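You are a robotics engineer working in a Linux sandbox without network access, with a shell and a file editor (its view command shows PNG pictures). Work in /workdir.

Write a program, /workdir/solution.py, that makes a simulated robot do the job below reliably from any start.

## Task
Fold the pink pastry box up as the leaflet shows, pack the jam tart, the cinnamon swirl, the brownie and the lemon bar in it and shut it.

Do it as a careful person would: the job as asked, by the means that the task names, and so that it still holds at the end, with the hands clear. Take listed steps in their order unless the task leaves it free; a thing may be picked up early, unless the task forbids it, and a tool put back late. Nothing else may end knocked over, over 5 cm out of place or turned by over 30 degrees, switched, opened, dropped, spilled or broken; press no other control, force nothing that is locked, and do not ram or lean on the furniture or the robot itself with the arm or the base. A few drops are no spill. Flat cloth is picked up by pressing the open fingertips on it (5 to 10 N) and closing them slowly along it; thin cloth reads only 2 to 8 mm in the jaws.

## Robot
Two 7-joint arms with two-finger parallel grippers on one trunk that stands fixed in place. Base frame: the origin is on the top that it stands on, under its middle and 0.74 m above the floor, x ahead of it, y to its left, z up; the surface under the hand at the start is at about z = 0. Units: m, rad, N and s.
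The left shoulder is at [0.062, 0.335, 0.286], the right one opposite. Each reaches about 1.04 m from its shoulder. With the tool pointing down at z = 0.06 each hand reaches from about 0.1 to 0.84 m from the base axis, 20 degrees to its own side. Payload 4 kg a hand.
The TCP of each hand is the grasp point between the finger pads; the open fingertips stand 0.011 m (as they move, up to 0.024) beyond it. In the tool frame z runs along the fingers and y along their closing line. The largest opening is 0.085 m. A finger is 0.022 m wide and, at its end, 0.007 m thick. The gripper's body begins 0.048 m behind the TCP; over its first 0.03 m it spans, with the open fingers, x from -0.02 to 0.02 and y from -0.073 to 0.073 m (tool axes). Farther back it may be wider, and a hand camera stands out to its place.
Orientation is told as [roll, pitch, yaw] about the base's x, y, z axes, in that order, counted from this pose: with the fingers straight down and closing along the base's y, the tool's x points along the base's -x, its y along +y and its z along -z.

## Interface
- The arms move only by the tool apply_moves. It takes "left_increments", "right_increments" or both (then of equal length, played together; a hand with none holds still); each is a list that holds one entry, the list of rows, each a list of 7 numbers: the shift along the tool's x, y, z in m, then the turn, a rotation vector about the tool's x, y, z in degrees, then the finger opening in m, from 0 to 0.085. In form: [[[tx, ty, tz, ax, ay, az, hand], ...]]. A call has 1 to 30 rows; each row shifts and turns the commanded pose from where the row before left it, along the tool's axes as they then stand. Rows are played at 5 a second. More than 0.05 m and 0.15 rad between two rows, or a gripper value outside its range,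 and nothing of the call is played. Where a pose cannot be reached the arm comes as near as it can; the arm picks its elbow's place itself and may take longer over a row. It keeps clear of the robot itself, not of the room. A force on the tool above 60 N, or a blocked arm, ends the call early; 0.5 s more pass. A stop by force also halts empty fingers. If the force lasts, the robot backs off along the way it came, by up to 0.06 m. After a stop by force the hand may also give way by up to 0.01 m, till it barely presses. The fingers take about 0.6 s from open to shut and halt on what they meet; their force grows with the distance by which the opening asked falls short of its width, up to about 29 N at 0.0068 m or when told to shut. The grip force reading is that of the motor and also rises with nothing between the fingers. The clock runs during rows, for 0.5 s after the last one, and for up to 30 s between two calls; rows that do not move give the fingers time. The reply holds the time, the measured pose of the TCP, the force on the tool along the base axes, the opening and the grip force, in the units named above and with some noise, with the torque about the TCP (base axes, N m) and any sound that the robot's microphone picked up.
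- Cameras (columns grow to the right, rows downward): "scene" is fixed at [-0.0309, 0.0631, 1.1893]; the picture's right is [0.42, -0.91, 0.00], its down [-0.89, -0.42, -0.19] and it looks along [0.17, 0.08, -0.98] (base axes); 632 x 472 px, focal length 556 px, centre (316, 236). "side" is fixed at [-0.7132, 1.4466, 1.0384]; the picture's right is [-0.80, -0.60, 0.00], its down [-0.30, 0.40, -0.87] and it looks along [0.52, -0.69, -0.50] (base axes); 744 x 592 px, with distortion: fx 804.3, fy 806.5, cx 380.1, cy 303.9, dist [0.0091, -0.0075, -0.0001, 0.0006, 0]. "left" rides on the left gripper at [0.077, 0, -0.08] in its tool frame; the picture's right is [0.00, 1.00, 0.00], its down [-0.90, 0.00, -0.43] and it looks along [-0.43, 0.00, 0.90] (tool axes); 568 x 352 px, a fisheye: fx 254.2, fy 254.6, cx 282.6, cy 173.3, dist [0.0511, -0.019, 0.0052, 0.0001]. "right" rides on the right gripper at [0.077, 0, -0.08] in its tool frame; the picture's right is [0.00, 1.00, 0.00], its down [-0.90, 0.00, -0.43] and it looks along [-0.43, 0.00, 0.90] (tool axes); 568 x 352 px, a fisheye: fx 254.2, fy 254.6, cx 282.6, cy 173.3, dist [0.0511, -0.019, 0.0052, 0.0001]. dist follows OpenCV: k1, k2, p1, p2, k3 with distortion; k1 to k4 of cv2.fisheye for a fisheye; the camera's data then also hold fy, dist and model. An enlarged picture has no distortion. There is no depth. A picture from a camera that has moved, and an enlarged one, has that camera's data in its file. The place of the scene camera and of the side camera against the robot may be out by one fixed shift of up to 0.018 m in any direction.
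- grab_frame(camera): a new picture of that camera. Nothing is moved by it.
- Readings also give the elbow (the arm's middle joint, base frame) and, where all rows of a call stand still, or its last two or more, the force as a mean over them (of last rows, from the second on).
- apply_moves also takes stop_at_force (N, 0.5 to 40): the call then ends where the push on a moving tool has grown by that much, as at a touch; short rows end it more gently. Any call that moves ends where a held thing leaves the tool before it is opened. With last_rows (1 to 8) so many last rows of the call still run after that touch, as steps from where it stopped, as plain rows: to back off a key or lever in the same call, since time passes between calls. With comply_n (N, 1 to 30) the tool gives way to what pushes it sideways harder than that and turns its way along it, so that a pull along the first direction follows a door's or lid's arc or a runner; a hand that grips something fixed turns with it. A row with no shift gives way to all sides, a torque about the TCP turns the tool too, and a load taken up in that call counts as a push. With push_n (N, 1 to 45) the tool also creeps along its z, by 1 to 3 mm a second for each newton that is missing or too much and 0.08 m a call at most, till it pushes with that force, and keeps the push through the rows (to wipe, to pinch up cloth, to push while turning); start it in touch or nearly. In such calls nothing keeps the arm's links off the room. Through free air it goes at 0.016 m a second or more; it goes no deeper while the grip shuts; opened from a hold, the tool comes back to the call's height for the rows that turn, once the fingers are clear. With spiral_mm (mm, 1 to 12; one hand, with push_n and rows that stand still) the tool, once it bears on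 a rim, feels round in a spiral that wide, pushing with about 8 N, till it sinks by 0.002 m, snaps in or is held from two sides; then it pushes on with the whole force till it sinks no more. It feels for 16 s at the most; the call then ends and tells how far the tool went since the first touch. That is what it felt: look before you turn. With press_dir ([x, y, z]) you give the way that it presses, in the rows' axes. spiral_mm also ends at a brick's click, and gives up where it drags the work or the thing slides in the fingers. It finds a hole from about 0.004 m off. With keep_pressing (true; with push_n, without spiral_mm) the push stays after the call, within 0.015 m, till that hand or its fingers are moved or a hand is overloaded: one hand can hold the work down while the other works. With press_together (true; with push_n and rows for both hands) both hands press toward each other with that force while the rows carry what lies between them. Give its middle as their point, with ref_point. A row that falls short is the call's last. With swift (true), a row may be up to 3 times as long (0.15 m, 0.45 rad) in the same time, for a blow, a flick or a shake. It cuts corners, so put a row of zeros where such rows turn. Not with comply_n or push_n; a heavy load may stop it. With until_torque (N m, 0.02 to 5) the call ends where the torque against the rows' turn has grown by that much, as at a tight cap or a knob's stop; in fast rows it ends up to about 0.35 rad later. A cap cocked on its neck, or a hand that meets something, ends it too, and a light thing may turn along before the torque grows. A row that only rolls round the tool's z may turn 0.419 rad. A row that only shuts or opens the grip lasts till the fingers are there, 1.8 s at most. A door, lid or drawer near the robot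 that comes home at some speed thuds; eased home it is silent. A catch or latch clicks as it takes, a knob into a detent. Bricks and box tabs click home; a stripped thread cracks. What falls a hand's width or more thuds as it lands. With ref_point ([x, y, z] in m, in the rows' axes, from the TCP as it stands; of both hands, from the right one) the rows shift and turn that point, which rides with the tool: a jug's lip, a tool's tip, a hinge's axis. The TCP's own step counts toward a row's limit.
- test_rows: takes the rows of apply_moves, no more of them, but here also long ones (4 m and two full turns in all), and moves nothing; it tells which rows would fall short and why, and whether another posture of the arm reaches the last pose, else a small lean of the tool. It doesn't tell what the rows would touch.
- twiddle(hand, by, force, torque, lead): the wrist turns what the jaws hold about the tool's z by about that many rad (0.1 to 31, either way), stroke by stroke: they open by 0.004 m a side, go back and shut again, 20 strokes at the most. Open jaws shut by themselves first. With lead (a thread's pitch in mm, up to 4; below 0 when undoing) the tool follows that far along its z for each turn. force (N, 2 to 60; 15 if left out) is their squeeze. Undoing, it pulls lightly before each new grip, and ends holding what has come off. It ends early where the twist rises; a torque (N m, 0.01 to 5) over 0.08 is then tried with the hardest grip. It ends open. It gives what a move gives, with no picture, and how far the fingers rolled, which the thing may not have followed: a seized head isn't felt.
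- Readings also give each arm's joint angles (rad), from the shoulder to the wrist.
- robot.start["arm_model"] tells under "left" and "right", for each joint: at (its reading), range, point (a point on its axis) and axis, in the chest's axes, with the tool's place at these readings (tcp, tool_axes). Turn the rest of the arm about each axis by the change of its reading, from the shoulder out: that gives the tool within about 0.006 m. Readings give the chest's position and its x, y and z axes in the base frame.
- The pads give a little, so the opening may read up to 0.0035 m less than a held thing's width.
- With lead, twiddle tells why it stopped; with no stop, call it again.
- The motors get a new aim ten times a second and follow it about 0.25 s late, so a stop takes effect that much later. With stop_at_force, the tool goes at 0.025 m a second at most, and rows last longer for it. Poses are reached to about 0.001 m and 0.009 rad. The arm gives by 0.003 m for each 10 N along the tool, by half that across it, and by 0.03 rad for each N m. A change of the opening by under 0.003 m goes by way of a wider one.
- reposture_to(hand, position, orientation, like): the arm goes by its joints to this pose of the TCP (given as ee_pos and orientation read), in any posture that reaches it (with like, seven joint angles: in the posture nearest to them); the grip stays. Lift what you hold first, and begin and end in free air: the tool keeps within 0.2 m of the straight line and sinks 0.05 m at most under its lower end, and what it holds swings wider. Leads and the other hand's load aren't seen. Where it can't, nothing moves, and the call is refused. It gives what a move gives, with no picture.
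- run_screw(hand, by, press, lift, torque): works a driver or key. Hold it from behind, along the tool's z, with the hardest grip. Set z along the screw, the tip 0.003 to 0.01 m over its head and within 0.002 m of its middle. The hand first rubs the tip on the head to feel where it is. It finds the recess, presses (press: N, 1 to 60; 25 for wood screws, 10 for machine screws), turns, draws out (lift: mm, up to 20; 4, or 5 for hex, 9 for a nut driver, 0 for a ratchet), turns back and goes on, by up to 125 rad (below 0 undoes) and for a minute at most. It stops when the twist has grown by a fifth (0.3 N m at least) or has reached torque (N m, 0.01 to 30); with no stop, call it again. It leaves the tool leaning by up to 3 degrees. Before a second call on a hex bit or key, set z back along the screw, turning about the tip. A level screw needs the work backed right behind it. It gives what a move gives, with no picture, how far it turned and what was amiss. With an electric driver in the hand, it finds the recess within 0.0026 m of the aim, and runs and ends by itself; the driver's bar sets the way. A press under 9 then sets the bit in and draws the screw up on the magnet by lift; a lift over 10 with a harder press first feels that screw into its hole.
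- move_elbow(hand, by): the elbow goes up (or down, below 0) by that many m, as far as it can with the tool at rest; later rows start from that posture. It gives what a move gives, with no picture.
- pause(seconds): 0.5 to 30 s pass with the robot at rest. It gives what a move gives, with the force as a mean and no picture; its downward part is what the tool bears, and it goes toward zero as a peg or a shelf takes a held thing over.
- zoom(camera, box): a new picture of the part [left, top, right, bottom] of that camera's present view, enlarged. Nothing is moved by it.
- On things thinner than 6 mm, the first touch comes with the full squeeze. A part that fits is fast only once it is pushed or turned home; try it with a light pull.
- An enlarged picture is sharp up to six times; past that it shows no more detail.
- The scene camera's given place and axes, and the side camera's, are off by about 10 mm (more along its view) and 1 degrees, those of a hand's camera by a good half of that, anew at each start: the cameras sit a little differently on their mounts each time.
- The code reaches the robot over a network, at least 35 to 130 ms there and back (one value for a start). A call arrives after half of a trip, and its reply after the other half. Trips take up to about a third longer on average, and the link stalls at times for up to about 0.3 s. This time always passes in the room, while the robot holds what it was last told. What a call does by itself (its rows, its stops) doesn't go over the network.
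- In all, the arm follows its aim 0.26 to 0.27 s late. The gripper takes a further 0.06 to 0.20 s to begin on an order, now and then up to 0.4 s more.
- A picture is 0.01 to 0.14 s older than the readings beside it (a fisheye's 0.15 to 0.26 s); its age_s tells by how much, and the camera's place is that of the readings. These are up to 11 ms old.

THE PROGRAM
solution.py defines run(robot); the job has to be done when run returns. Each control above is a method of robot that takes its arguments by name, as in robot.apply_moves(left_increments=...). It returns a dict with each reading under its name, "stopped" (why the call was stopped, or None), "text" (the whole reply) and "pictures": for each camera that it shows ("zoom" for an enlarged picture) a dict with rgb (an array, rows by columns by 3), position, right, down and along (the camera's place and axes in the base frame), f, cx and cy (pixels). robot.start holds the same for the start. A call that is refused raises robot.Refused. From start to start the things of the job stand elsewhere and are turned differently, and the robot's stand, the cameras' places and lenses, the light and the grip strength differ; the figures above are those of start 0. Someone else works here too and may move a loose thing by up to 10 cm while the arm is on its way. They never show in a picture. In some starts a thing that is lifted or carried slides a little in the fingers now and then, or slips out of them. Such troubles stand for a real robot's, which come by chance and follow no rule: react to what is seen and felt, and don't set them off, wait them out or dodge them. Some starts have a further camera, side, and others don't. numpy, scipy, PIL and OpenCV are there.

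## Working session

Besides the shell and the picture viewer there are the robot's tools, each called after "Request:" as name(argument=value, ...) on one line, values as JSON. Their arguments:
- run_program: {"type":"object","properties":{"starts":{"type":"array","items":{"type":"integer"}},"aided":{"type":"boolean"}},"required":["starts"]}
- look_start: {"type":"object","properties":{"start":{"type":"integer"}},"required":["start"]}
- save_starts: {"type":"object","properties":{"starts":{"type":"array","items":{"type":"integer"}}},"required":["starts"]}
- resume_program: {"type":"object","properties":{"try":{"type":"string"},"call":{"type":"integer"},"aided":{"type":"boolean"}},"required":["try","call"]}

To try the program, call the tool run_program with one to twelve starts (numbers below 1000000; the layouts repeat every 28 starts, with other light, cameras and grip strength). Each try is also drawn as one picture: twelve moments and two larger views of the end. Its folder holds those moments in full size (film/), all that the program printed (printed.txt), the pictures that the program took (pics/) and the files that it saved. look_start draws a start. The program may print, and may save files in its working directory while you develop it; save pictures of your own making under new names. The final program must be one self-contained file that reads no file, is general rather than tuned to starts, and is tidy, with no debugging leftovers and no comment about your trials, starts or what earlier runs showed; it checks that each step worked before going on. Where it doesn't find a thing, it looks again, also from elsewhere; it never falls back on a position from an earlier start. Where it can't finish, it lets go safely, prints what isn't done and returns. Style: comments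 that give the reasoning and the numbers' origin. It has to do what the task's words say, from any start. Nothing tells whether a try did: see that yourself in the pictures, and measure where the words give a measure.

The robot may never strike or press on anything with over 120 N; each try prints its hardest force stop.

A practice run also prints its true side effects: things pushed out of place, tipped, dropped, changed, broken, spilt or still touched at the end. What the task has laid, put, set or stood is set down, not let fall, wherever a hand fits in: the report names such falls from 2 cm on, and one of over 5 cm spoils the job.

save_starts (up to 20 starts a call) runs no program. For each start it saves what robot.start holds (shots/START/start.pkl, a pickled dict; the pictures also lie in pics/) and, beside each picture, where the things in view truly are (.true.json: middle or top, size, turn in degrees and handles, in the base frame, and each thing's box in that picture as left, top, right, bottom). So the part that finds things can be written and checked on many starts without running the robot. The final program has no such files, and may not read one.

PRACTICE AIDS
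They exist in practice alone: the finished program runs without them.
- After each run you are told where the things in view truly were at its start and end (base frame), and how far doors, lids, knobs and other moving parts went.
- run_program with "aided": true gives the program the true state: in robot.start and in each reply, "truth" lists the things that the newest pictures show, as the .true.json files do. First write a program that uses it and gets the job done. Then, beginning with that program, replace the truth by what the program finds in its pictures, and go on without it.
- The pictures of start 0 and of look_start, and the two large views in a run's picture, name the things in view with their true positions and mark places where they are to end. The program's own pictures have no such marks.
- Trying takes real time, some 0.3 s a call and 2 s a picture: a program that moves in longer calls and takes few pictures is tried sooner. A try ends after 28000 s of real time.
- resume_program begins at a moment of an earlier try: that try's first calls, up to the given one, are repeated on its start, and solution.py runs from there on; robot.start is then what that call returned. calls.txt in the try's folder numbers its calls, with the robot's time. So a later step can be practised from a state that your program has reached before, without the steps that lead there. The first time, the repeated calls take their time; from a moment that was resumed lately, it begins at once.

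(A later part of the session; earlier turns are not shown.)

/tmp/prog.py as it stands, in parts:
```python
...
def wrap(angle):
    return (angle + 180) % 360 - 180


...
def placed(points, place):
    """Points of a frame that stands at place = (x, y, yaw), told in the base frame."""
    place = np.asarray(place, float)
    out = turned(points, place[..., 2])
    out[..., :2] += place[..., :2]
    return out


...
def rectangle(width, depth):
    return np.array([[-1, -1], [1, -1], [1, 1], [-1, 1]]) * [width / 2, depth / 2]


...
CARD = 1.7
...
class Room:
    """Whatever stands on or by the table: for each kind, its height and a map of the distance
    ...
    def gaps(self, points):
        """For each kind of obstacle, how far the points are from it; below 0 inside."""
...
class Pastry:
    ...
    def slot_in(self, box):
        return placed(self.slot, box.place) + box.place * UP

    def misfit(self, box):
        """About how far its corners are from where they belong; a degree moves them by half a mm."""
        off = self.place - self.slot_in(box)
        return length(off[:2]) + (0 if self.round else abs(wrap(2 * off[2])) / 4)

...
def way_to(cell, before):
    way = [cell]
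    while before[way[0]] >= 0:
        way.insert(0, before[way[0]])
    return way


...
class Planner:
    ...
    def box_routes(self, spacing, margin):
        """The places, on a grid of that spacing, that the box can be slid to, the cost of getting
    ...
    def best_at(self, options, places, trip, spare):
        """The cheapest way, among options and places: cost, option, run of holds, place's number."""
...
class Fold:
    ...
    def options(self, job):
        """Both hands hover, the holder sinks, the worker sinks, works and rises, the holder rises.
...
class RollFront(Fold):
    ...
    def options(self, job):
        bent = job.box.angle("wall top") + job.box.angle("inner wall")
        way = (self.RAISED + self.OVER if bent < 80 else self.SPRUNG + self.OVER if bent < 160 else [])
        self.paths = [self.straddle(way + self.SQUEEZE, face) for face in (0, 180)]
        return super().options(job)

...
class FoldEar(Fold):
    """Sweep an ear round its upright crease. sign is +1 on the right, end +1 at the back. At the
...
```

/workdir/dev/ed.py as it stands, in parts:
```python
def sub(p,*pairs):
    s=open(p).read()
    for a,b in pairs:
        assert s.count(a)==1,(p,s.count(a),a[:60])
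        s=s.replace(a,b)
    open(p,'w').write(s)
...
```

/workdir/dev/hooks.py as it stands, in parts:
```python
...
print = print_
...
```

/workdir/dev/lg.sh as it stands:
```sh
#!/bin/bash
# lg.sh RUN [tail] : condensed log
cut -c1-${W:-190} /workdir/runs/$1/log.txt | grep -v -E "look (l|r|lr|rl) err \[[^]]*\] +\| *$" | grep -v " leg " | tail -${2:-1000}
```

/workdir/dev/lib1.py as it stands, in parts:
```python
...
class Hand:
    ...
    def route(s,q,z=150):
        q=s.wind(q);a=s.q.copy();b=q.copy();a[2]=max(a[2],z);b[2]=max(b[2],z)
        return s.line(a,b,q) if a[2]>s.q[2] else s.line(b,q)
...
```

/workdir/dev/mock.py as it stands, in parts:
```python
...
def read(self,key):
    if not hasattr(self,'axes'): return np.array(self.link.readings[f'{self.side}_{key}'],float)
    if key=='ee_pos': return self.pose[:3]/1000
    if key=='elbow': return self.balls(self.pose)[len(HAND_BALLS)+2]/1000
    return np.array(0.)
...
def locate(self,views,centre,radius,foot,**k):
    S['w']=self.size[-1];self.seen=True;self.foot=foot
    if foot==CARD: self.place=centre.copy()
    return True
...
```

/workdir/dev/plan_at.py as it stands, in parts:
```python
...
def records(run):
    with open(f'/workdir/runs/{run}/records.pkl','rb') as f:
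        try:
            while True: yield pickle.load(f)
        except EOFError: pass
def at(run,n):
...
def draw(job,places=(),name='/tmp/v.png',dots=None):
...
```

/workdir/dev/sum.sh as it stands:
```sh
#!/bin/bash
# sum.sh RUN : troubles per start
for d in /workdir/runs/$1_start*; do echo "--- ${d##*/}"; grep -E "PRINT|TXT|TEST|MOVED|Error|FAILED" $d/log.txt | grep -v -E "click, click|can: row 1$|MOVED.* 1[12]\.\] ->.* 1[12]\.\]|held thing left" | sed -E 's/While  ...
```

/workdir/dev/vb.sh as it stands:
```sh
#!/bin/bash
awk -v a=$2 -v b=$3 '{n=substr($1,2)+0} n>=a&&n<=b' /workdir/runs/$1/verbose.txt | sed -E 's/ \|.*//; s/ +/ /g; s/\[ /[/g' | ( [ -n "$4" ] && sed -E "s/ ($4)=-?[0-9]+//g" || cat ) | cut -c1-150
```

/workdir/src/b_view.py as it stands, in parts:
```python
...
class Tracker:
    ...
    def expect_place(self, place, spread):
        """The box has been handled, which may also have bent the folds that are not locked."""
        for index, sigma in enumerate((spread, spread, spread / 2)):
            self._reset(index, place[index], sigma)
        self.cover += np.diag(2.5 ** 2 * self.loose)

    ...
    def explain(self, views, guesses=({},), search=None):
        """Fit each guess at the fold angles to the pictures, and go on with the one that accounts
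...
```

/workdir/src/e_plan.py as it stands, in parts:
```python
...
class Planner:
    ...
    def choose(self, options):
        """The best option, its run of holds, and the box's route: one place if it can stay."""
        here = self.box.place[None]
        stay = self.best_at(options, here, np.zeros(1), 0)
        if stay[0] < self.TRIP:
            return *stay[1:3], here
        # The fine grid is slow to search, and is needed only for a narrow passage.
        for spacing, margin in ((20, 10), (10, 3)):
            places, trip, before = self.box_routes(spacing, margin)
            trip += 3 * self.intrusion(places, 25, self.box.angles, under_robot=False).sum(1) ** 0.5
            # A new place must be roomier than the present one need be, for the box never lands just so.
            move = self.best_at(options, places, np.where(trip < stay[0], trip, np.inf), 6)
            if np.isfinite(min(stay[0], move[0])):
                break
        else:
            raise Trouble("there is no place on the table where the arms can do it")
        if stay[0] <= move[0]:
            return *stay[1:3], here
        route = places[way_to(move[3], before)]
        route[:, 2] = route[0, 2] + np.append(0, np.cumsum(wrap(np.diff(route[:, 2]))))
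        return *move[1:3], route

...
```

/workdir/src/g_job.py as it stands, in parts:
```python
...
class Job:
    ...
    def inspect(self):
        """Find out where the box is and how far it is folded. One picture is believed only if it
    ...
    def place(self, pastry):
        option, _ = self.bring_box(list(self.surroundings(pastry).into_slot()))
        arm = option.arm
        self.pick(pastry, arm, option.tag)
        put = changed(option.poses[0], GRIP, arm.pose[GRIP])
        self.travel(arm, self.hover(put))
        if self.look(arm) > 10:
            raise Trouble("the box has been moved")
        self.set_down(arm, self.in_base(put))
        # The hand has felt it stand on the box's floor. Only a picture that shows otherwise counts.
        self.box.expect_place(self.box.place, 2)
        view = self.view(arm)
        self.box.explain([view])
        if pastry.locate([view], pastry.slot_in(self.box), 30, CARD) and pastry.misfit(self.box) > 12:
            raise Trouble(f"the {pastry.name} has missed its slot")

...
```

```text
truly, parts that move: pink pastry box lid flap turns from 90 (shut) to 0 (open) degrees: 0 at the start, -2.8 to 118.3 on the way, 86.8 at the end; pink pastry box lid turns from 90 (shut) to 0 (open) degrees: 0 at the start, -0.3 to 93.3 on the way, 93.3 at the end; pink pastry box right lid wing turns from 90 (shut) to 0 (open) degrees: 0 at the start, 0 to 155 on the way, 91.5 at the end; pink pastry box left lid wing turns from 90 (shut) to 0 (open) degrees: 0 at the start, 0 to 150.5 on the way, 88.1 at the end; pink pastry box back wall turns from 90 (shut) to 0 (open) degrees: -0 at the start, -0.4 to 90.5 on the way, 89.4 at the end; pink pastry box right back ear turns from 90 (shut) to 0 (open) degrees: 0 at the start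, -9.1 to 137.5 on the way, 89.6 at the end; pink pastry box left back ear turns from 90 (shut) to 0 (open) degrees: 0 at the start, -23.4 to 139.2 on the way, 89.6 at the end; pink pastry box right side turns from 90 (shut) to 0 (open) degrees: -0 at the start, -0 to 142.3 on the way, 89.5 at the end

start 51: the program ran to its end; ended at 1424 s after 592 calls; force stops 0; side effects: none; picture: runs/055_start51/film.png
truly, at the start (base frame, m): pink pastry box middle [0.216, 0.207, 0.001], turned -114.0 degrees; jam tart middle [0.26, -0.117, 0.017], turned 136.0 degrees; pink pastry box inside top [0.217, 0.207, 0.002], turned -114.0 degrees; cinnamon swirl middle [0.197, -0.061, 0.017], turned 176.0 degrees; brownie middle [0.193, -0.183, 0.017], turned 144.0 degrees; lemon bar middle [0.132, -0.126, 0.017], turned 56.0 degrees; pink pastry box lid middle [0.385, 0.133, 0.001], turned to 0.0 degrees (shut 90.0, open 0.0); pink pastry box lid flap middle [0.464, 0.098, 0.001], turned to 0.0 degrees (shut 90.0, open 0.0); pink pastry box left lid wing middle [0.428, 0.221, 0.001], turned to 0.0 degrees (shut 90.0, open 0.0); pink pastry box back wall middle [0.302, 0.169, 0.001], turned to -0.0 degrees (shut 90.0, open 0.0); pink pastry box right lid wing middle [0.349, 0.042, 0.001], turned to 0.0 degrees (shut 90.0, open 0.0); pink pastry box left back ear middle [0.345, 0.268, 0.001], turned to 0.0 degrees (shut 90.0, open 0.0); pink pastry box right back ear middle [0.258, 0.071, 0.001], turned to 0.0 degrees (shut 90.0, open 0.0); pink pastry box left side middle [0.259, 0.306, 0.001], turned to -0.0 degrees (shut 90.0, open 0.0); pink pastry box right side middle [0.173, 0.108, 0.001], turned to -0.0 degrees (shut 90.0, open 0.0); serving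 slate middle [0.196, -0.122, 0.004], turned 136.0 degrees
truly, at the end (base frame, m): pink pastry box middle [0.432, -0.052, 0.001], turned 2.0 degrees; jam tart middle [0.466, -0.023, 0.011], turned -180.0 degrees; pink pastry box inside top [0.432, -0.051, 0.002], turned 2.0 degrees; cinnamon swirl middle [0.406, -0.017, 0.011], turned -77.0 degrees; brownie middle [0.394, -0.066, 0.011], turned 167.0 degrees; lemon bar middle [0.449, -0.068, 0.011], turned -13.0 degrees; pink pastry box wall top middle [0.434, -0.117, 0.055], turned to 87.0 degrees (shut 90.0, open 0.0); pink pastry box lid flap middle [0.434, -0.111, 0.032], turned to 87.7 degrees (shut 90.0, open 0.0); pink pastry box front wall middle [0.434, -0.119, 0.028], turned to 89.5 degrees (shut 90.0, open 0.0); pink pastry box inner wall middle [0.434, -0.114, 0.029], turned to 92.2 degrees (shut 90.0, open 0.0); pink pastry box left front ear middle [0.382, -0.118, 0.028], turned to 89.6 degrees (shut 90.0, open 0.0); pink pastry box right front ear middle [0.486, -0.115, 0.028], turned to 89.6 degrees (shut 90.0, open 0.0); pink pastry box lid middle [0.432, -0.046, 0.055], turned to 92.2 degrees (shut 90.0, open 0.0); pink pastry box left lid wing middle [0.354, -0.052, 0.034], turned to 88.1 degrees (shut 90.0, open 0.0); pink pastry box left side middle [0.351, -0.054, 0.028], turned to 89.4 degrees (shut 90.0, open 0.0); pink pastry box right lid wing middle [0.51, -0.047, 0.034], turned to 90.3 degrees (shut 90.0, open 0.0)
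truly, parts that move: pink pastry box lid turns from 90 (shut) to 0 (open) degrees: 0 at the start, -0.2 to 92.4 on the way, 92.2 at the end; pink pastry box lid flap turns from 90 (shut) to 0 (open) degrees: 0 at the start, -3.1 to 117.7 on the way, 87.7 at the end; pink pastry box left lid wing turns from 90 (shut) to 0 (open) degrees: 0 at the start, 0 to 148.8 on the way, 88.1 at the end; pink pastry box back wall turns from 90 (shut) to 0 (open) degrees: -0 at the start, -0.2 to 90.5 on the way, 87.8 at the end; pink pastry box right lid wing turns from 90 (shut) to 0 (open) degrees: 0 at the start, 0 to 152.8 on the way, 90.3 at the end; pink pastry box left back ear turns from 90 (shut) to 0 (open) degrees: 0 at the start, -16 to 142 on the way, 89.5 at the end; pink pastry box right back ear turns from 90 (shut) to 0 (open) degrees: 0 at the start, -14.7 to 137 on the way, 89.5 at the end; pink pastry box left side turns from 90 (shut) to 0 (open) degrees: -0 at the start, -0 to 145.1 on the way, 89.4 at the end

start 52: the program ran to its end; ended at 1384 s after 580 calls; force stops 0; side effects: none; picture: runs/055_start52/film.png
truly, at the start (base frame, m): pink pastry box middle [0.307, -0.23, 0.001], turned -84.0 degrees; jam tart middle [0.229, -0.588, 0.017], turned 118.0 degrees; pink pastry box inside top [0.308, -0.23, 0.002], turned -84.0 degrees; cinnamon swirl middle [0.186, -0.516, 0.017], turned 158.0 degrees; brownie middle [0.145, -0.631, 0.017], turned 126.0 degrees; lemon bar middle [0.104, -0.559, 0.017], turned 38.0 degrees; pink pastry box left back ear middle [0.388, -0.113, 0.001], turned to 0.0 degrees (shut 90.0, open 0.0); pink pastry box left side middle [0.295, -0.123, 0.001], turned to -0.0 degrees (shut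 90.0, open 0.0); pink pastry box left lid wing middle [0.483, -0.113, 0.001], turned to 0.0 degrees (shut 90.0, open 0.0); pink pastry box back wall middle [0.4, -0.22, 0.001], turned to -0.0 degrees (shut 90.0, open 0.0); pink pastry box left front ear middle [0.202, -0.133, 0.001], turned to -0.0 degrees (shut 90.0, open 0.0); pink pastry box lid middle [0.49, -0.21, 0.001], turned to 0.0 degrees (shut 90.0, open 0.0); pastry box leaflet middle [0.359, 0.295, 0.133], turned -89.0 degrees; serving slate middle [0.167, -0.574, 0.004], turned 118.0 degrees; pink pastry box lid flap middle [0.576, -0.201, 0.001], turned to 0.0 degrees (shut 90.0, open 0.0); pink pastry box front wall middle [0.213, -0.24, 0.001], turned to -0.0 degrees (shut 90.0, open 0.0)
truly, at the end (base frame, m): pink pastry box middle [0.413, -0.26, 0.001], turned -23.0 degrees; jam tart middle [0.458, -0.247, 0.011], turned -43.0 degrees; pink pastry box inside top [0.413, -0.259, 0.002], turned -23.0 degrees; cinnamon swirl middle [0.405, -0.216, 0.011], turned 115.0 degrees; brownie middle [0.368, -0.253, 0.011], turned 142.0 degrees; lemon bar middle [0.422, -0.282, 0.011], turned -38.0 degrees; pink pastry box lid middle [0.415, -0.255, 0.055], turned to 92.3 degrees (shut 90.0, open 0.0); pink pastry box left lid wing middle [0.342, -0.228, 0.034], turned to 88.9 degrees (shut 90.0, open 0.0); pink pastry box wall top middle [0.387, -0.32, 0.055], turned to 89.1 degrees (shut 90.0, open 0.0); pink pastry box left back ear middle [0.39, -0.18, 0.028], turned to 89.5 degrees (shut 90.0, open 0.0); pink pastry box back wall middle [0.439, -0.197, 0.028], turned to 87.8 degrees (shut 90.0, open 0.0); pink pastry box left side middle [0.338, -0.228, 0.028], turned to 89.4 degrees (shut 90.0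, open 0.0); pink pastry box right back ear middle [0.486, -0.221, 0.028], turned to 89.5 degrees (shut 90.0, open 0.0); pink pastry box lid flap middle [0.39, -0.314, 0.032], turned to 87.5 degrees (shut 90.0, open 0.0); pink pastry box right lid wing middle [0.485, -0.289, 0.034], turned to 88.1 degrees (shut 90.0, open 0.0); pink pastry box inner wall middle [0.388, -0.317, 0.028], turned to 90.1 degrees (shut 90.0, open 0.0)
truly, parts that move: pink pastry box left back ear turns from 90 (shut) to 0 (open) degrees: 0 at the start, -13.3 to 140.5 on the way, 89.5 at the end; pink pastry box left side turns from 90 (shut) to 0 (open) degrees: -0 at the start, -0 to 144.3 on the way, 89.4 at the end; pink pastry box left lid wing turns from 90 (shut) to 0 (open) degrees: 0 at the start, 0 to 151 on the way, 88.9 at the end; pink pastry box back wall turns from 90 (shut) to 0 (open) degrees: -0 at the start, -0.4 to 90.5 on the way, 87.8 at the end; pink pastry box left front ear turns from 90 (shut) to 0 (open) degrees: -0 at the start, -13.3 to 142.9 on the way, 89.6 at the end; pink pastry box lid turns from 90 (shut) to 0 (open) degrees: 0 at the start, -0.6 to 92.5 on the way, 92.3 at the end; pink pastry box lid flap turns from 90 (shut) to 0 (open) degrees: 0 at the start, -1.9 to 118.6 on the way, 87.5 at the end; pink pastry box front wall turns from 90 (shut) to 0 (open) degrees: -0 at the start, -0.1 to 91.5 on the way, 89.5 at the end

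start 53: the program ran to its end; ended at 1349 s after 575 calls; force stops 0; side effects: none; picture: runs/055_start53/film.png
truly, at the start (base frame, m): pink pastry box middle [0.116, -0.166, 0.001], turned 10.0 degrees; jam tart middle [0.171, -0.569, 0.017], turned -42.0 degrees; pink pastry box inside top [0.116, -0.164, 0.002], turned 10.0 degrees; cinnamon swirl middle [0.236, -0.622, 0.017], turned -2.0 degrees; brownie middle [0.235, -0.5, 0.017], turned -34.0 degrees; lemon bar middle [0.298, -0.554, 0.017], turned -122.0 degrees; pastry box leaflet middle [0.498, 0.184, 0.133], turned -96.0 degrees; pink pastry box right back ear middle [0.207, -0.055, 0.001], turned to 0.0 degrees (shut 90.0, open 0.0); pink pastry box right side middle [0.223, -0.148, 0.001], turned to -0.0 degrees (shut 90.0, open 0.0); pink pastry box right lid wing middle [0.181, 0.036, 0.001], turned to 0.0 degrees (shut 90.0, open 0.0); serving slate middle [0.234, -0.561, 0.004], turned -42.0 degrees; pink pastry box right front ear middle [0.238, -0.24, 0.001], turned to -0.0 degrees (shut 90.0, open 0.0); pink pastry box back wall middle [0.1, -0.073, 0.001], turned to -0.0 degrees (shut 90.0, open 0.0); pink pastry box lid middle [0.085, 0.016, 0.001], turned to 0.0 degrees (shut 90.0, open 0.0); pink pastry box lid flap middle [0.071, 0.102, 0.001], turned to 0.0 degrees (shut 90.0, open 0.0); pink pastry box front wall middle [0.132, -0.259, 0.001], turned to -0.0 degrees (shut 90.0, open 0.0)
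truly, at the end (base frame, m): pink pastry box middle [0.455, -0.296, 0.001], turned 173.0 degrees; jam tart middle [0.42, -0.32, 0.011], turned 54.0 degrees; pink pastry box inside top [0.454, -0.297, 0.002], turned 173.0 degrees; cinnamon swirl middle [0.475, -0.332, 0.011], turned -94.0 degrees; brownie middle [0.498, -0.286, 0.011], turned -21.0 degrees; lemon bar middle [0.439, -0.278, 0.011], turned -21.0 degrees; pink pastry box wall top middle [0.462, -0.231, 0.055], turned to 89.6 degrees (shut 90.0, open 0.0); pink pastry box lid flap middle [0.461, -0.238, 0.032], turned to 87.6 degrees (shut 90.0, open 0.0); pink pastry box front wall middle [0.462, -0.229, 0.028], turned to 89.5 degrees (shut 90.0, open 0.0); pink pastry box inner wall middle [0.462, -0.234, 0.028], turned to 89.6 degrees (shut 90.0, open 0.0); pink pastry box left front ear middle [0.514, -0.238, 0.028], turned to 89.6 degrees (shut 90.0, open 0.0); pink pastry box right front ear middle [0.41, -0.226, 0.028], turned to 89.6 degrees (shut 90.0, open 0.0); pink pastry box lid middle [0.454, -0.302, 0.055], turned to 92.2 degrees (shut 90.0, open 0.0); pink pastry box left lid wing middle [0.532, -0.307, 0.034], turned to 88.2 degrees (shut 90.0, open 0.0); pink pastry box right lid wing middle [0.377, -0.289, 0.034], turned to 89.0 degrees (shut 90.0, open 0.0); pink pastry box left side middle [0.535, -0.305, 0.028], turned to 89.4 degrees (shut 90.0, open 0.0)
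truly, parts that move: pink pastry box right back ear turns from 90 (shut) to 0 (open) degrees: 0 at the start, -11.3 to 141 on the way, 89.5 at the end; pink pastry box right side turns from 90 (shut) to 0 (open) degrees: -0 at the start, -0 to 143.3 on the way, 89.4 at the end; pink pastry box right lid wing turns from 90 (shut) to 0 (open) degrees: 0 at the start, -1.4 to 151.6 on the way, 89 at the end; pink pastry box right front ear turns from 90 (shut) to 0 (open) degrees: -0 at the start, -11.3 to 144.8 on the way, 89.6 at the end; pink pastry box back wall turns from 90 (shut) to 0 (open) degrees: -0 at the start, -0.2 to 90.5 on the way, 87.8 at the end; pink pastry box lid turns from 90 (shut) to 0 (open) degrees: 0 at the start, -0.7 to 92.5 on the way, 92.2 at the end; pink pastry box lid flap turns from 90 (shut) to 0 (open) degrees: 0 at the start, -2.1 to 118 on the way, 87.6 at the end; pink pastry box front wall turns from 90 (shut) to 0 (open) degrees: -0 at the start, -0.1 to 90.9 on the way, 89.5 at the end

start 54: the program ran to its end; ended at 1358 s after 611 calls; force stops 0; side effects: none; picture: runs/055_start54/film.png
truly, at the start (base frame, m): pink pastry box middle [0.168, 0.149, 0.001], turned 47.0 degrees; jam tart middle [0.257, -0.283, 0.017], turned 18.0 degrees; pink pastry box inside top [0.167, 0.15, 0.002], turned 47.0 degrees; cinnamon swirl middle [0.336, -0.254, 0.017], turned 58.0 degrees; brownie middle [0.231, -0.193, 0.017], turned 26.0 degrees; lemon bar middle [0.309, -0.166, 0.017], turned -62.0 degrees; pink pastry box inner wall middle [0.28, 0.046, 0.001], turned to -0.0 degrees (shut 90.0, open 0.0); pink pastry box right front ear middle [0.31, 0.165, 0.001], turned to -0.0 degrees (shut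 90.0, open 0.0); pink pastry box wall top middle [0.259, 0.066, 0.001], turned to -0.0 degrees (shut 90.0, open 0.0); pink pastry box front wall middle [0.237, 0.086, 0.001], turned to -0.0 degrees (shut 90.0, open 0.0); pastry box leaflet middle [0.44, 0.361, 0.133], turned -83.0 degrees; serving slate middle [0.283, -0.225, 0.004], turned 18.0 degrees
truly, at the end (base frame, m): pink pastry box middle [0.483, -0.136, 0.001], turned 175.0 degrees; jam tart middle [0.445, -0.16, 0.011], turned -125.0 degrees; pink pastry box inside top [0.483, -0.137, 0.002], turned 175.0 degrees; cinnamon swirl middle [0.503, -0.169, 0.011], turned 153.0 degrees; brownie middle [0.528, -0.125, 0.011], turned 160.0 degrees; lemon bar middle [0.47, -0.119, 0.011], turned -21.0 degrees; pink pastry box wall top middle [0.489, -0.071, 0.055], turned to 88.8 degrees (shut 90.0, open 0.0); pink pastry box front wall middle [0.489, -0.068, 0.028], turned to 89.5 degrees (shut 90.0, open 0.0); pink pastry box inner wall middle [0.488, -0.074, 0.029], turned to 90.5 degrees (shut 90.0, open 0.0); pink pastry box lid flap middle [0.488, -0.076, 0.027], turned to 88.1 degrees (shut 90.0, open 0.0); pink pastry box right front ear middle [0.437, -0.066, 0.028], turned to 89.6 degrees (shut 90.0, open 0.0); pink pastry box left front ear middle [0.54, -0.076, 0.028], turned to 89.6 degrees (shut 90.0, open 0.0); pink pastry box lid middle [0.482, -0.139, 0.052], turned to 92.2 degrees (shut 90.0, open 0.0); pink pastry box right lid wing middle [0.405, -0.129, 0.032], turned to 88.1 degrees (shut 90.0, open 0.0); pink pastry box left lid wing middle [0.56, -0.143, 0.032], turned to 88.1 degrees (shut 90.0, open 0.0); pink pastry box right side middle [0.402, -0.128, 0.028], turned to 89.4 degrees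 (shut 90.0, open 0.0)
truly, parts that move: pink pastry box inner wall turns from 90 (shut) to 0 (open) degrees: -0 at the start, -0 to 106.6 on the way, 90.5 at the end; pink pastry box right front ear turns from 90 (shut) to 0 (open) degrees: -0 at the start, -22.4 to 141.7 on the way, 89.6 at the end; pink pastry box wall top turns from 90 (shut) to 0 (open) degrees: -0 at the start, -0.1 to 101.9 on the way, 88.8 at the end; pink pastry box front wall turns from 90 (shut) to 0 (open) degrees: -0 at the start, -0 to 90.5 on the way, 89.5 at the end; pink pastry box right side turns from 90 (shut) to 0 (open) degrees: -0 at the start, -0 to 147.1 on the way, 89.4 at the end; pink pastry box left front ear turns from 90 (shut) to 0 (open) degrees: -0 at the start, -14.5 to 142.9 on the way, 89.6 at the end; pink pastry box left side turns from 90 (shut) to 0 (open) degrees: -0 at the start, -0 to 144.9 on the way, 89.2 at the end; pink pastry box back wall turns from 90 (shut) to 0 (open) degrees: -0 at the start, -0.6 to 90.5 on the way, 90.2 at the end
```

```bash
cd /workdir; dev/sum.sh 055; cp -r src dev/src_055
```

```text
--- 055_start44
[1221 #532] PRINT The box is folded, packed and shut.
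--- 055_start45
[191 #83] PRINT put up the sides: the left hand met something.
[1322 #589] PRINT The box is folded, packed and shut.
--- 055_start46
[1063 #481]    MOVED jam tart [178. -95.  17.] -> [ 108. -157.   17.] 174.0 0
[1066 #483] PRINT pack the pastries: the jam tart is not between the fingers.
[1196 #545] PRINT The box is folded, packed and shut.
--- 055_start48
[1148 #516] PRINT The box is folded, packed and shut.
--- 055_start49
[1092 #469] PRINT pack the pastries: the lemon bar is not where it was.
[1328 #571] PRINT The box is folded, packed and shut.
--- 055_start50
[108 #47] PRINT put up the sides: the left hand met something.
[1372 #624] PRINT The box is folded, packed and shut.
--- 055_start51
[272 #115] PRINT fold in the front ears: there is no place on the table where the arms can do it.
[388 #135]    MOVED pastry box leaflet [380. 630. 133.] -> [368. 648. 133.] -83.0 0
[1240 #507]    MOVED cinnamon swirl [197. -61.  17.] -> [ 185. -154.   17.] 171.0 0
[1242 #509] PRINT pack the pastries: the cinnamon swirl is not between the fingers.
[1280 #524] PRINT pack the pastries: the pastry has slipped out of the left hand.
[1420 #590] PRINT The box is folded, packed and shut.
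--- 055_start52
[1379 #578] PRINT The box is folded, packed and shut.
--- 055_start53
[764 #324]    TEST left hand would fall short: row 7 (row 7: the arm would meet the other arm; short by 0.012 m and 0.0 rad; another posture of the ar
[764 #324] PRINT raise the back wall: the left arm would fall short.
[1344 #573] PRINT The box is folded, packed and shut.
--- 055_start54
[799 #347]    TEST left hand would fall short: row 7 (row 7: the arm would meet the other arm; short by 0.023 m and 0.0 rad; another posture of the ar
[799 #347] PRINT raise the back wall: the left arm would fall short.
[1353 #609] PRINT The box is folded, packed and shut.
```

View /workdir/runs/055_start52/film.png

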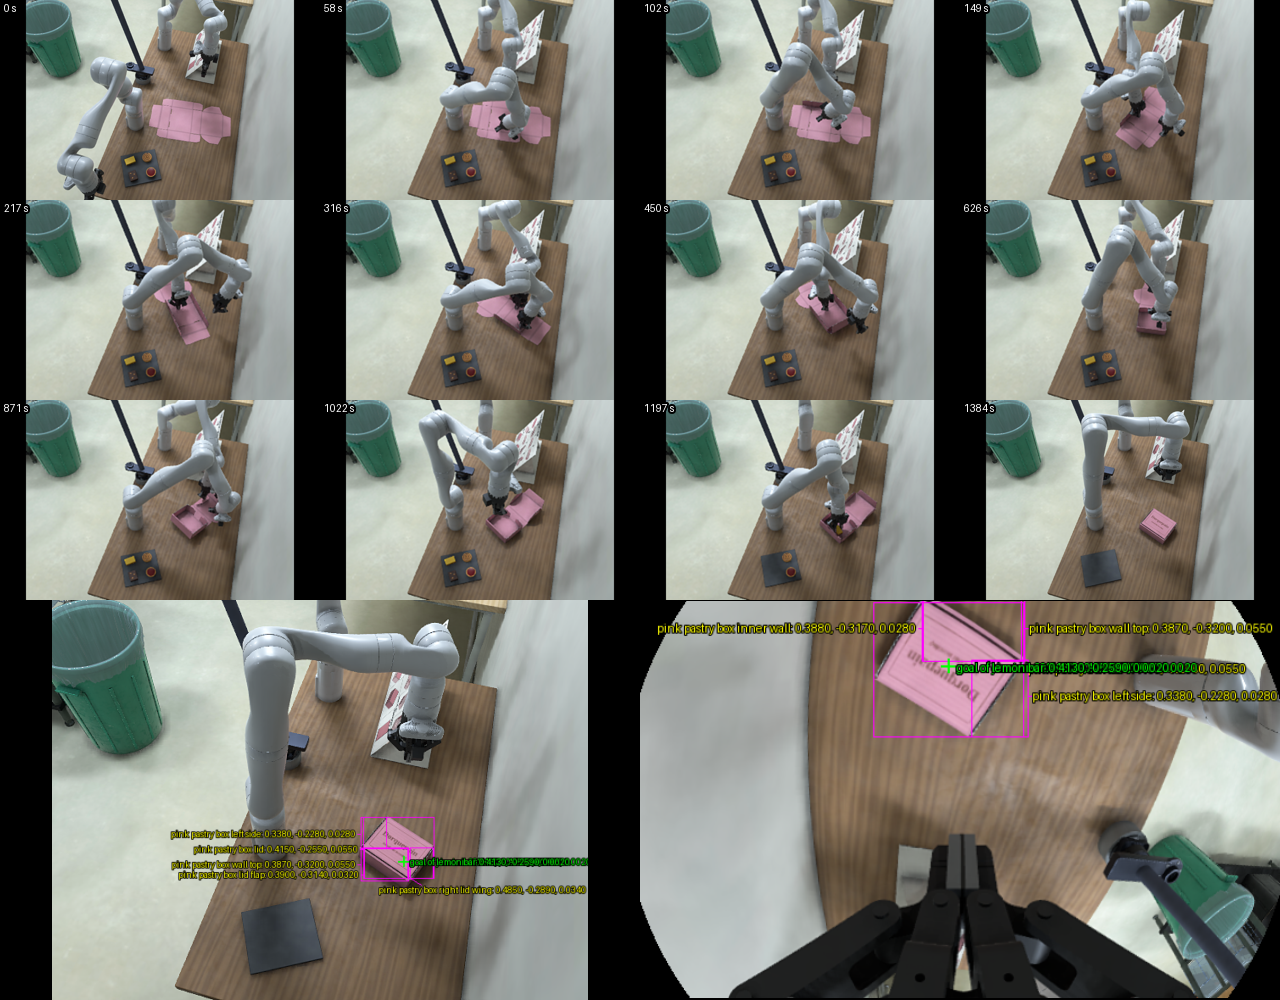

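```bash
cd /workdir; dev/lg.sh 055_start45 | grep -B2 -A3 "met something" | cut -c1-170; dev/vb.sh 055_start45 72 84 | cut -c1-110; dev/lg.sh 055_start50 | grep -B2 -A3 "met something"| cut -c1-170;  dev/vb.sh 055_start50 38 48 | cut -c1-110; dev/lg.sh 055_start51 | sed -n '/== put up/,/== raise the front/p' | cut -c1-170; dev/lg.sh 055_start49 | grep -B3 -A4 "not where" | cut -c1-150; for s in 53 54; do dev/lg.sh 055_start$s | sed -n '/== raise the back/,/== fold the lid.s wings/p' | cut -c1-150; done
```

```text
[116 #48] choose left side l [360.   0.] hold [ 47.  -0. 180.  12.] [260.3  25.1 -98.3] -> [300.3 -14.9 -88.3] (1.9s)
[145 #61] choose left side l [360.   0.] hold [ 47.  -0. 180.  12.] [300.8 -16.2 -88.5] -> stay (0.0s)
[191 #83] PRINT While trying to put up the sides: the left hand met something.
[206 #89]   INSPECT r err [-1.   0.3 -0.7] | Rs=86 Ls=11 Rfe=-8 Rbe=-8 | Ls-4
[213 #91]   INSPECT rr err [-0.8 -0.1 -0.5] | Rs=86 Ls=11 Rfe=-8 Rbe=-8 | 
[213 #91] choose left side l [360.   0.] hold [ 47.  -0. 180.  12.] [300.9 -16.2 -88.5] -> stay (0.0s)
#73 169 sink l [-152.2 -1.6 71. ] F [0.3 -0.2 -0.3] g 0.0/21 
#74 172 sink l [-155.9 1.6 1.1] F [0.3 -0.3 0. ] g 0.0/20 
#75 174 touch_dow l [-155.2 2.3 -0.2] F [0.2 -0.3 -0.1] g 0.0/21 STOP
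#76 176 lift_edge l [-146.1 1.4 -0.1] F [-0.2 -0.1 0. ] g 0.0/21 STOP
#77 177 perform l [-145.9 3.5 0.9] F [-4.2 1.3 0.2] g 0.0/18 
#78 179 lift_edge l [-144. 3.2 13.9] F [-4. -0.5 -0.7] g 0.0/17 Rs=86 Ls=14 Rfe=-8 Rbe=-8 
#79 182 lift_edge l [-130.2 3.7 30.7] F [-0. -0.6 0.3] g 0.0/21 Rs=86 Ls=8 Rfe=-8 Rbe=-8 
#80 185 lift_edge l [-102.6 1.8 28.8] F [0.8 0.7 0.1] g 0.0/21 
#81 187 move l [-153.2 -0.4 46. ] F [0.4 0.4 0.1] g 0.0/21 
#82 188 move l [-155.5 1.6 3.3] F [0.2 0.5 0.5] g 0.0/21 
#83 191 move l [-139.3 0.4 24.5] F [-2.6 0.5 -0.4] g 0.0/18 Rs=86 Ls=29 Rfe=-8 Rbe=-8 STOP
#84 193 rise l [-135.2 -1.7 127.4] F [-0. -0.2 -0.3] g 0.0/21 Rs=86 Ls=11 Rfe=-8 Rbe=-8 
[35 #16] choose left side l [360.   0.] hold [58. -5. 90. 12.] [ 169.1  166.2 -107.5] -> [ 329.1  106.2 -107.5] (0.6s)
[70 #26] choose left side l [360.   0.] hold [58. -5. 90. 12.] [ 280.9  132.  -108.5] -> stay (0.2s)
[108 #47] PRINT While trying to put up the sides: the left hand met something.
[112 #51]   INSPECT r err [-1.3  0.  -0.6] | Ls=10 | 
[130 #55]   INSPECT rr err [-0.9 -0.4 -0.5] | Ls=10 | 
[130 #55] choose left side l [360.   0.] hold [58. -5. 90. 12.] [ 280.9  132.  -108.5] -> stay (0.2s)
#38 89 sink l [-154.5 2.5 4.6] F [-0.7 -0.8 0.1] g 0.0/27 
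#39 91 touch_dow l [-154.8 3.1 -0.1] F [-0.1 -0.9 0.6] g 0.0/26 STOP
#40 93 lift_edge l [-145.3 3.2 0.2] F [-0.8 0.5 0.3] g 0.0/27 STOP
#41 94 perform l [-145.3 3.2 0.1] F [-5.8 0.1 -0.3] g 0.0/23 
#42 96 lift_edge l [-144.1 3.3 13.1] F [-5.1 1.3 -0.8] g 0.0/23 Ls=14 
#43 99 lift_edge l [-134.6 3.2 30.6] F [-0.1 0.8 0.4] g 0.0/26 Ls=9 
#44 102 lift_edge l [-107.9 2.1 30.1] F [0.3 0.1 0.2] g 0.0/26 
#45 104 move l [-152.8 3.2 46.6] F [0.2 1. 1.2] g 0.0/26 
#46 105 move l [-152.4 1.5 3.6] F [-0.4 -0.2 0.4] g 0.0/26 
#47 108 move l [-141.3 0.6 16.9] F [-2.2 -0.2 -0.6] g 0.0/23 Ls=24 STOP
#48 109 rise l [-138.4 -1. 125.4] F [0.2 -0.3 0.3] g 0.0/26 Ls=10 
[33 #15] == put up the sides real 97
[33 #15] choose right side r [360.   0.] hold [-64.4   6.4 315.   22. ] [ 216.2  207.4 -113.9] -> stay (0.4s)
[106 #42]   INSPECT r err [-1.1  0.8  0.3] | Rs=86 | 
[106 #42] choose left side l [360.   0.] hold [42. -5. 90. 12.] [ 217.1  208.7 -113.7] -> [ 277.1  128.7 -133.7] (1.6s)
[125 #52] choose left side l [360.   0.] hold [42. -5. 90. 12.] [ 275.7  130.8 -133.3] -> stay (0.0s)
[180 #79]   INSPECT r err [0.7 0.5 0.5] | Rs=86 Ls=86 Lfe=-4 Lbe=-3 | 
[180 #79] == fold in the front ears real 362
[180 #79] choose right front ear r [  0. -12.] hold [-25.  59. 270.  22.] [ 276.9  131.1 -133.5] -> [216.9 191.1 -73.5] (2.7s)
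[209 #91] choose right front ear r [  0. -12.] hold [-21.5  53.5 225.   12. ] [217.4 190.  -73.2] -> stay (0.3s)
[272 #115]   INSPECT r err [-0.4  0.1 -0.3] | Rs=86 Ls=86 Rfe=85 Lfe=-4 Lbe=-3 | 
[272 #115] PRINT While trying to fold in the front ears: there is no place on the table where the arms can do it.
[301 #119] PRINT While trying to fold in the front ears: there is no place on the table where the arms can do it.
[326 #123] choose left front ear r [180. -12.] hold [ 45.  50. 180.   0.] [216.8 190.8 -73.4] -> [366.8 130.8  31.6] (34.6s)
[383 #134] choose left front ear r [180. -12.] hold [ 45.  50. 180.   0.] [367.  128.2  32.1] -> stay (0.1s)
[388 #135]    MOVED pastry box leaflet [380. 630. 133.] -> [368. 648. 133.] -83.0 0
[435 #155]   INSPECT r err [-0.7  1.1  0. ] | Rs=86 Ls=86 Rfe=85 Lfe=85 Lbe=-3 | 
[435 #155] == raise the front wall real 797
[1085 #467]   locate brownie True err [ 0.4  0.5 -1. ] true [ 374. -414.  -50.] 0.011 0
[1085 #467] choose take [ 158.  -617.    39.8   18.     0.    34. ] r [165.   0.] hold None [ 415.7 -426.9  -34.4] -> stay (0.0s)
[1092 #469]   locate lemon bar True err [1. 0. 1.] true [ 166. -631.  131.] 0.017 0
[1092 #469] PRINT While trying to pack the pastries: the lemon bar is not where it was.
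[1105 #473]   INSPECT r err [-0.5 -0.7 -0.5] | Rbe=87 Lbe=84 B=16 Rw=88 Fl=67 | 
[1111 #475]   locate lemon bar True err [0. 1. 1.] true [ 166. -631.  131.] 0.017 0
[1111 #475]   locate lemon bar True err [1. 0. 1.] true [ 166. -631.  131.] 0.017 0
[1111 #475] choose take [ 167.  -631.    39.8  132.     0.    34. ] r [165.   0.] hold None [ 416.2 -426.3  -34.5] -> stay (0.0s)
[750 #314] == raise the back wall real 1239
[750 #314] choose back wall l [0. 0.] hold [-28.5  -3.5  45.   12. ] [ 483.2 -138.7   82.8] -> stay (0.4s)
[764 #324]    TEST left hand would fall short: row 7 (row 7: the arm would meet the other arm; short by 0.012 m and 0.0 rad; another posture of the ar
[764 #324] PRINT While trying to raise the back wall: the left arm would fall short.
[787 #332] choose back wall l [0. 0.] hold [-28.5  -3.5  45.   12. ] [ 483.5 -139.8   82.7] -> stay (0.4s)
[852 #365]   INSPECT r err [ 0.3 -0.9  0.4] | Rbe=83 Lbe=83 B=13 Fl=42 | 
[852 #365] == fold the lid's wings real 1403
[752 #326] == raise the back wall real 1239
[752 #326] choose back wall l [0. 0.] hold [-28.5  -3.5  45.   12. ] [497.3  22.3  84.7] -> [457.3 -17.7  74.7] (6.0s)
[782 #336] choose back wall l [0. 0.] hold [-3.5 -3.5 45.  12. ] [457.6 -17.4  74.8] -> stay (0.3s)
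[799 #347]    TEST left hand would fall short: row 7 (row 7: the arm would meet the other arm; short by 0.023 m and 0.0 rad; another posture of the ar
[799 #347] PRINT While trying to raise the back wall: the left arm would fall short.
[822 #355] choose back wall l [0. 0.] hold [-3.5 -3.5 45.  12. ] [458.8 -16.2  74.9] -> stay (0.3s)
[889 #390]   INSPECT r err [ 0.5  0.4 -0.1] | Rbe=83 Lbe=83 B=13 Fl=42 | 
[889 #390] == fold the lid's wings real 1468
```

```bash
cd /workdir; cat > /tmp/t.py <<'E'
exec(open('dev/plan_at.py').read())
import time
job=at('055_start51',119);P=job.planner
print(job.box.place,job.box.angles)
opts=list(FoldEar(-1,-1).options(job))
for sp,mg in((20,10),(20,0),(10,3),(10,0),(20,-6)):
    t=time.time();places,trip,before=P.box_routes(sp,mg);ok=np.isfinite(trip)
    b=P.best_at(opts,places,trip,6);b0=P.best_at(opts,places,trip,0)
    print(sp,mg,len(places),ok.sum(),'yaw',np.unique(wrap(places[ok,2]).round())[[0,-1]],b[0],places[b[3]] if len(b)>1 else '',b0[0],places[b0[3]] if len(b0)>1 else '',f'{time.time()-t:.0f}s')
    if len(b)>1: route=places[way_to(b[3],before)]
print(route)
draw(job,route[::3])
E
python3 /tmp/t.py
```

```text
[217. 191. -73.] [ 0. 86. 87. 85. -6.  0.  0.  0.  1. -2.  0.  0.  0.  0.  0.]
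20 10 1385 424 yaw [-173.  177.] inf  477.3255266648422 [117. 171. -43.] 3s
20 0 1896 1834 yaw [-173.  177.] 264.0711056966184 [317. 191.  37.] 260.7343740883228 [297. 191.  27.] 8s
10 3 14653 4772 yaw [-178.  177.] inf  435.86386263620216 [127. 181. -38.] 25s
10 0 15270 14866 yaw [-178.  177.] 258.2438860691832 [307. 191.  32.] 256.21330743778833 [307. 211.  32.] 65s
20 -6 2341 2256 yaw [-173.  177.] 257.0241902498361 [357. 131.  37.] 250.80469354963753 [257. 151. 117.] 7s
[[217. 191. -73.]
 [217. 171. 277.]
 [217. 151. 267.]
 [217. 131. 257.]
 [237. 131. 247.]
 [257. 131. 237.]
 [257. 151. 227.]
 [277. 171. 227.]
 [277. 191. 217.]
 [277. 211. 207.]
 [277. 231. 207.]
 [277. 251. 197.]
 [257. 271. 197.]
 [237. 291. 197.]
 [237. 291. 187.]
 [217. 291. 177.]
 [197. 291. 167.]
 [197. 271. 157.]
 [217. 271. 147.]
 [217. 271. 137.]
 [237. 251. 137.]
 [257. 251. 127.]
 [277. 251. 127.]
 [297. 231. 127.]
 [317. 231. 117.]
 [317. 211. 107.]
 [337. 191. 107.]
 [337. 171.  97.]
 [337. 151.  87.]
 [337. 131.  77.]
 [337. 111.  67.]
 [337. 111.  57.]
 [357. 111.  47.]
 [357. 131.  37.]]
```

View /tmp/v.png

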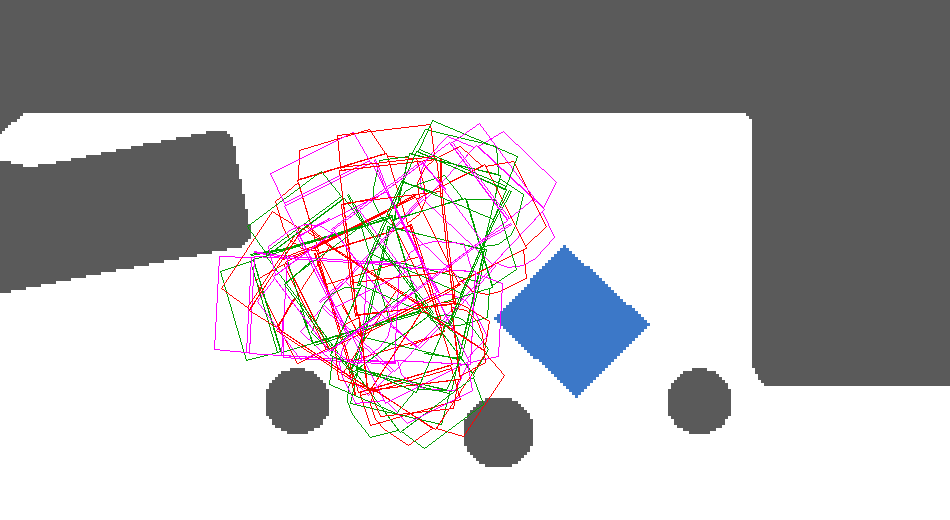

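```bash
cd /workdir; cat > /tmp/t.py <<'E'
exec(open('dev/plan_at.py').read())
import os
for run in sorted(glob.glob('runs/054_*')+glob.glob('runs/055_*')):
    run=os.path.basename(run);job=at(run,20)
    t=next((r['things']['pastry box leaflet'] for r in records(run) if 'pastry box leaflet' in r['things']),None)
    d=job.room.obstacles['wall'][0];G=Room.GRID
    wx=[round(float(G.xy[0,0,0]+d[0,j])) for j in (120,280)]
    if t is None: print(run,'none',wx);continue
    pl=np.array([t['centre'][0]*1000,t['centre'][1]*1000,t['yaw']])
    c=np.c_[placed(rectangle(t['size'][0]*1000,t['size'][1]*1000),pl),np.zeros(4)]
    print(run,pl,t['size'],dict(job.room.gaps(c))['clutter'],wx)
E
python3 /tmp/t.py
```

```text
054_start34 [424. 469. -76.] [0.42, 0.193, 0.265] [ -5.  14.  11. -95.] [645, 645]
054_start37 [345. 589. -80.] [0.42, 0.193, 0.265] [-5. 11.  7.  5.] [545, 545]
054_start38 [301. 580. -80.] [0.42, 0.193, 0.265] [-5.  7. 14.  5.] [545, 545]
054_start42 [396. 573. -79.] [0.42, 0.193, 0.265] [  5.  11.  11. -66.] [650, 650]
054_start43 [501. 497. -94.] [0.42, 0.193, 0.265] [  -5.    7.   14. -166.] [645, 645]
054_start55 [442. 479. -82.] [0.42, 0.193, 0.265] [   5.    7.   11. -159.] [595, 595]
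055_start44 [484. 184. -83.] [0.42, 0.193, 0.265] [  -5.    7.    7. -160.] [645, 645]
055_start45 [ 403.  476. -101.] [0.42, 0.193, 0.265] [-5.  5. 11.  5.] [645, 645]
055_start46 [383. 587. -81.] [0.42, 0.193, 0.265] [ -5.   7.  11. -30.] [645, 645]
055_start48 [477. 567. -99.] [0.42, 0.193, 0.265] [  5.  11.  11. -85.] [645, 649]
055_start49 [425. 236. -73.] [0.42, 0.193, 0.265] [  5.   7.   7. -38.] [645, 645]
055_start50 [474. 515. -74.] [0.42, 0.193, 0.265] [   5.   14.    7. -141.] [650, 645]
055_start51 [380. 630. -79.] [0.42, 0.193, 0.265] [ -5.  14.  14. -36.] [545, 545]
055_start52 [359. 295. -89.] [0.42, 0.193, 0.265] [-5.  7. 11. -5.] [645, 645]
055_start53 [498. 184. -96.] [0.42, 0.193, 0.265] [ -5.  11.   7. -32.] [646, 639]
055_start54 [440. 361. -83.] [0.42, 0.193, 0.265] [  5.  11.   7. -41.] [595, 595]
```

```bash
cd /workdir; python3 - <<'E'
exec(open('dev/ed.py').read())
sub('src/e_plan.py',("""        # The fine grid is slow to search, and is needed only for a narrow passage.
        for spacing, margin in ((20, 10), (10, 3)):""","""        # The fine grid is slow to search, and is needed only for a narrow passage. At a pinch the
        # card may graze something, which it is too light and limp to harm.
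        for spacing, margin in ((20, 10), (10, 3), (10, -3)):"""))
sub('src/g_job.py',("""        # The hand has felt it stand on the box's floor. Only a picture that shows otherwise counts.
        self.box.expect_place(self.box.place, 2)
        view = self.view(arm)
        self.box.explain([view])
        if pastry.locate([view], pastry.slot_in(self.box), 30, CARD) and pastry.misfit(self.box) > 12:
""","""        # The hand has felt it stand there, which holds unless a picture shows it elsewhere.
        pastry.place, view = pastry.slot_in(self.box), self.view(arm)
        if not self.box.explain([view]):
            self.inspect()
        pastry.locate([view], pastry.place, 30, CARD)
        if pastry.misfit(self.box) > 12:
"""))
E
cat dev/x_drop.py
```

```text
# development only: let each pastry fall once, to exercise the recovery
_pick = Job.pick
_DROPPED = set()


def pick(self, pastry, arm, take):
    _pick(self, pastry, arm, take)
    if pastry.name in _DROPPED:
        return
    _DROPPED.add(pastry.name)
    rng = np.random.default_rng(int(abs(self.link.robot.start["left_ee_pos"][0]) * 1e4))
    kind = rng.permutation(["beside", "in", "lid", "edge"])[len(_DROPPED) - 1]
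    if kind == "edge":
        way = (self.box.place - self.room.slate)[:2]
        spots = placed(np.array([(0, 103), (0, -103), (93, 0), (-93, 0)]), self.room.slate)
        spot = spots[length(spots - self.box.place[:2]).argmin()]
    else:
        spots = placed(np.array({"beside": [(116, 10), (-116, 10), (0, -102), (114, 190), (-114, 190)], "in": [(40, 25)], "lid": [(10, 185)]}[kind]), self.box.place)
        spot = spots[length(spots - arm.pose[:2]).argmin()]
    try:
        self.travel(arm, np.array([*spot, *arm.pose[2:]]))
    except OutOfReach:
        return
    log("DROP", kind, pastry.name, spot)
    arm.unload()
    arm.set_jaws(min(85, arm.jaws() + 20))
    raise Trouble("test drop")


Job.pick = pick
_Sinit = Surroundings.__init__


def _sinit(self, pastry, *a):
    _Sinit(self, pastry, *a)
    if not self.flat or self.foot != 8:
        log("   lie", pastry.name, self.flat, round(float(self.foot), 1))


Surroundings.__init__ = _sinit
```

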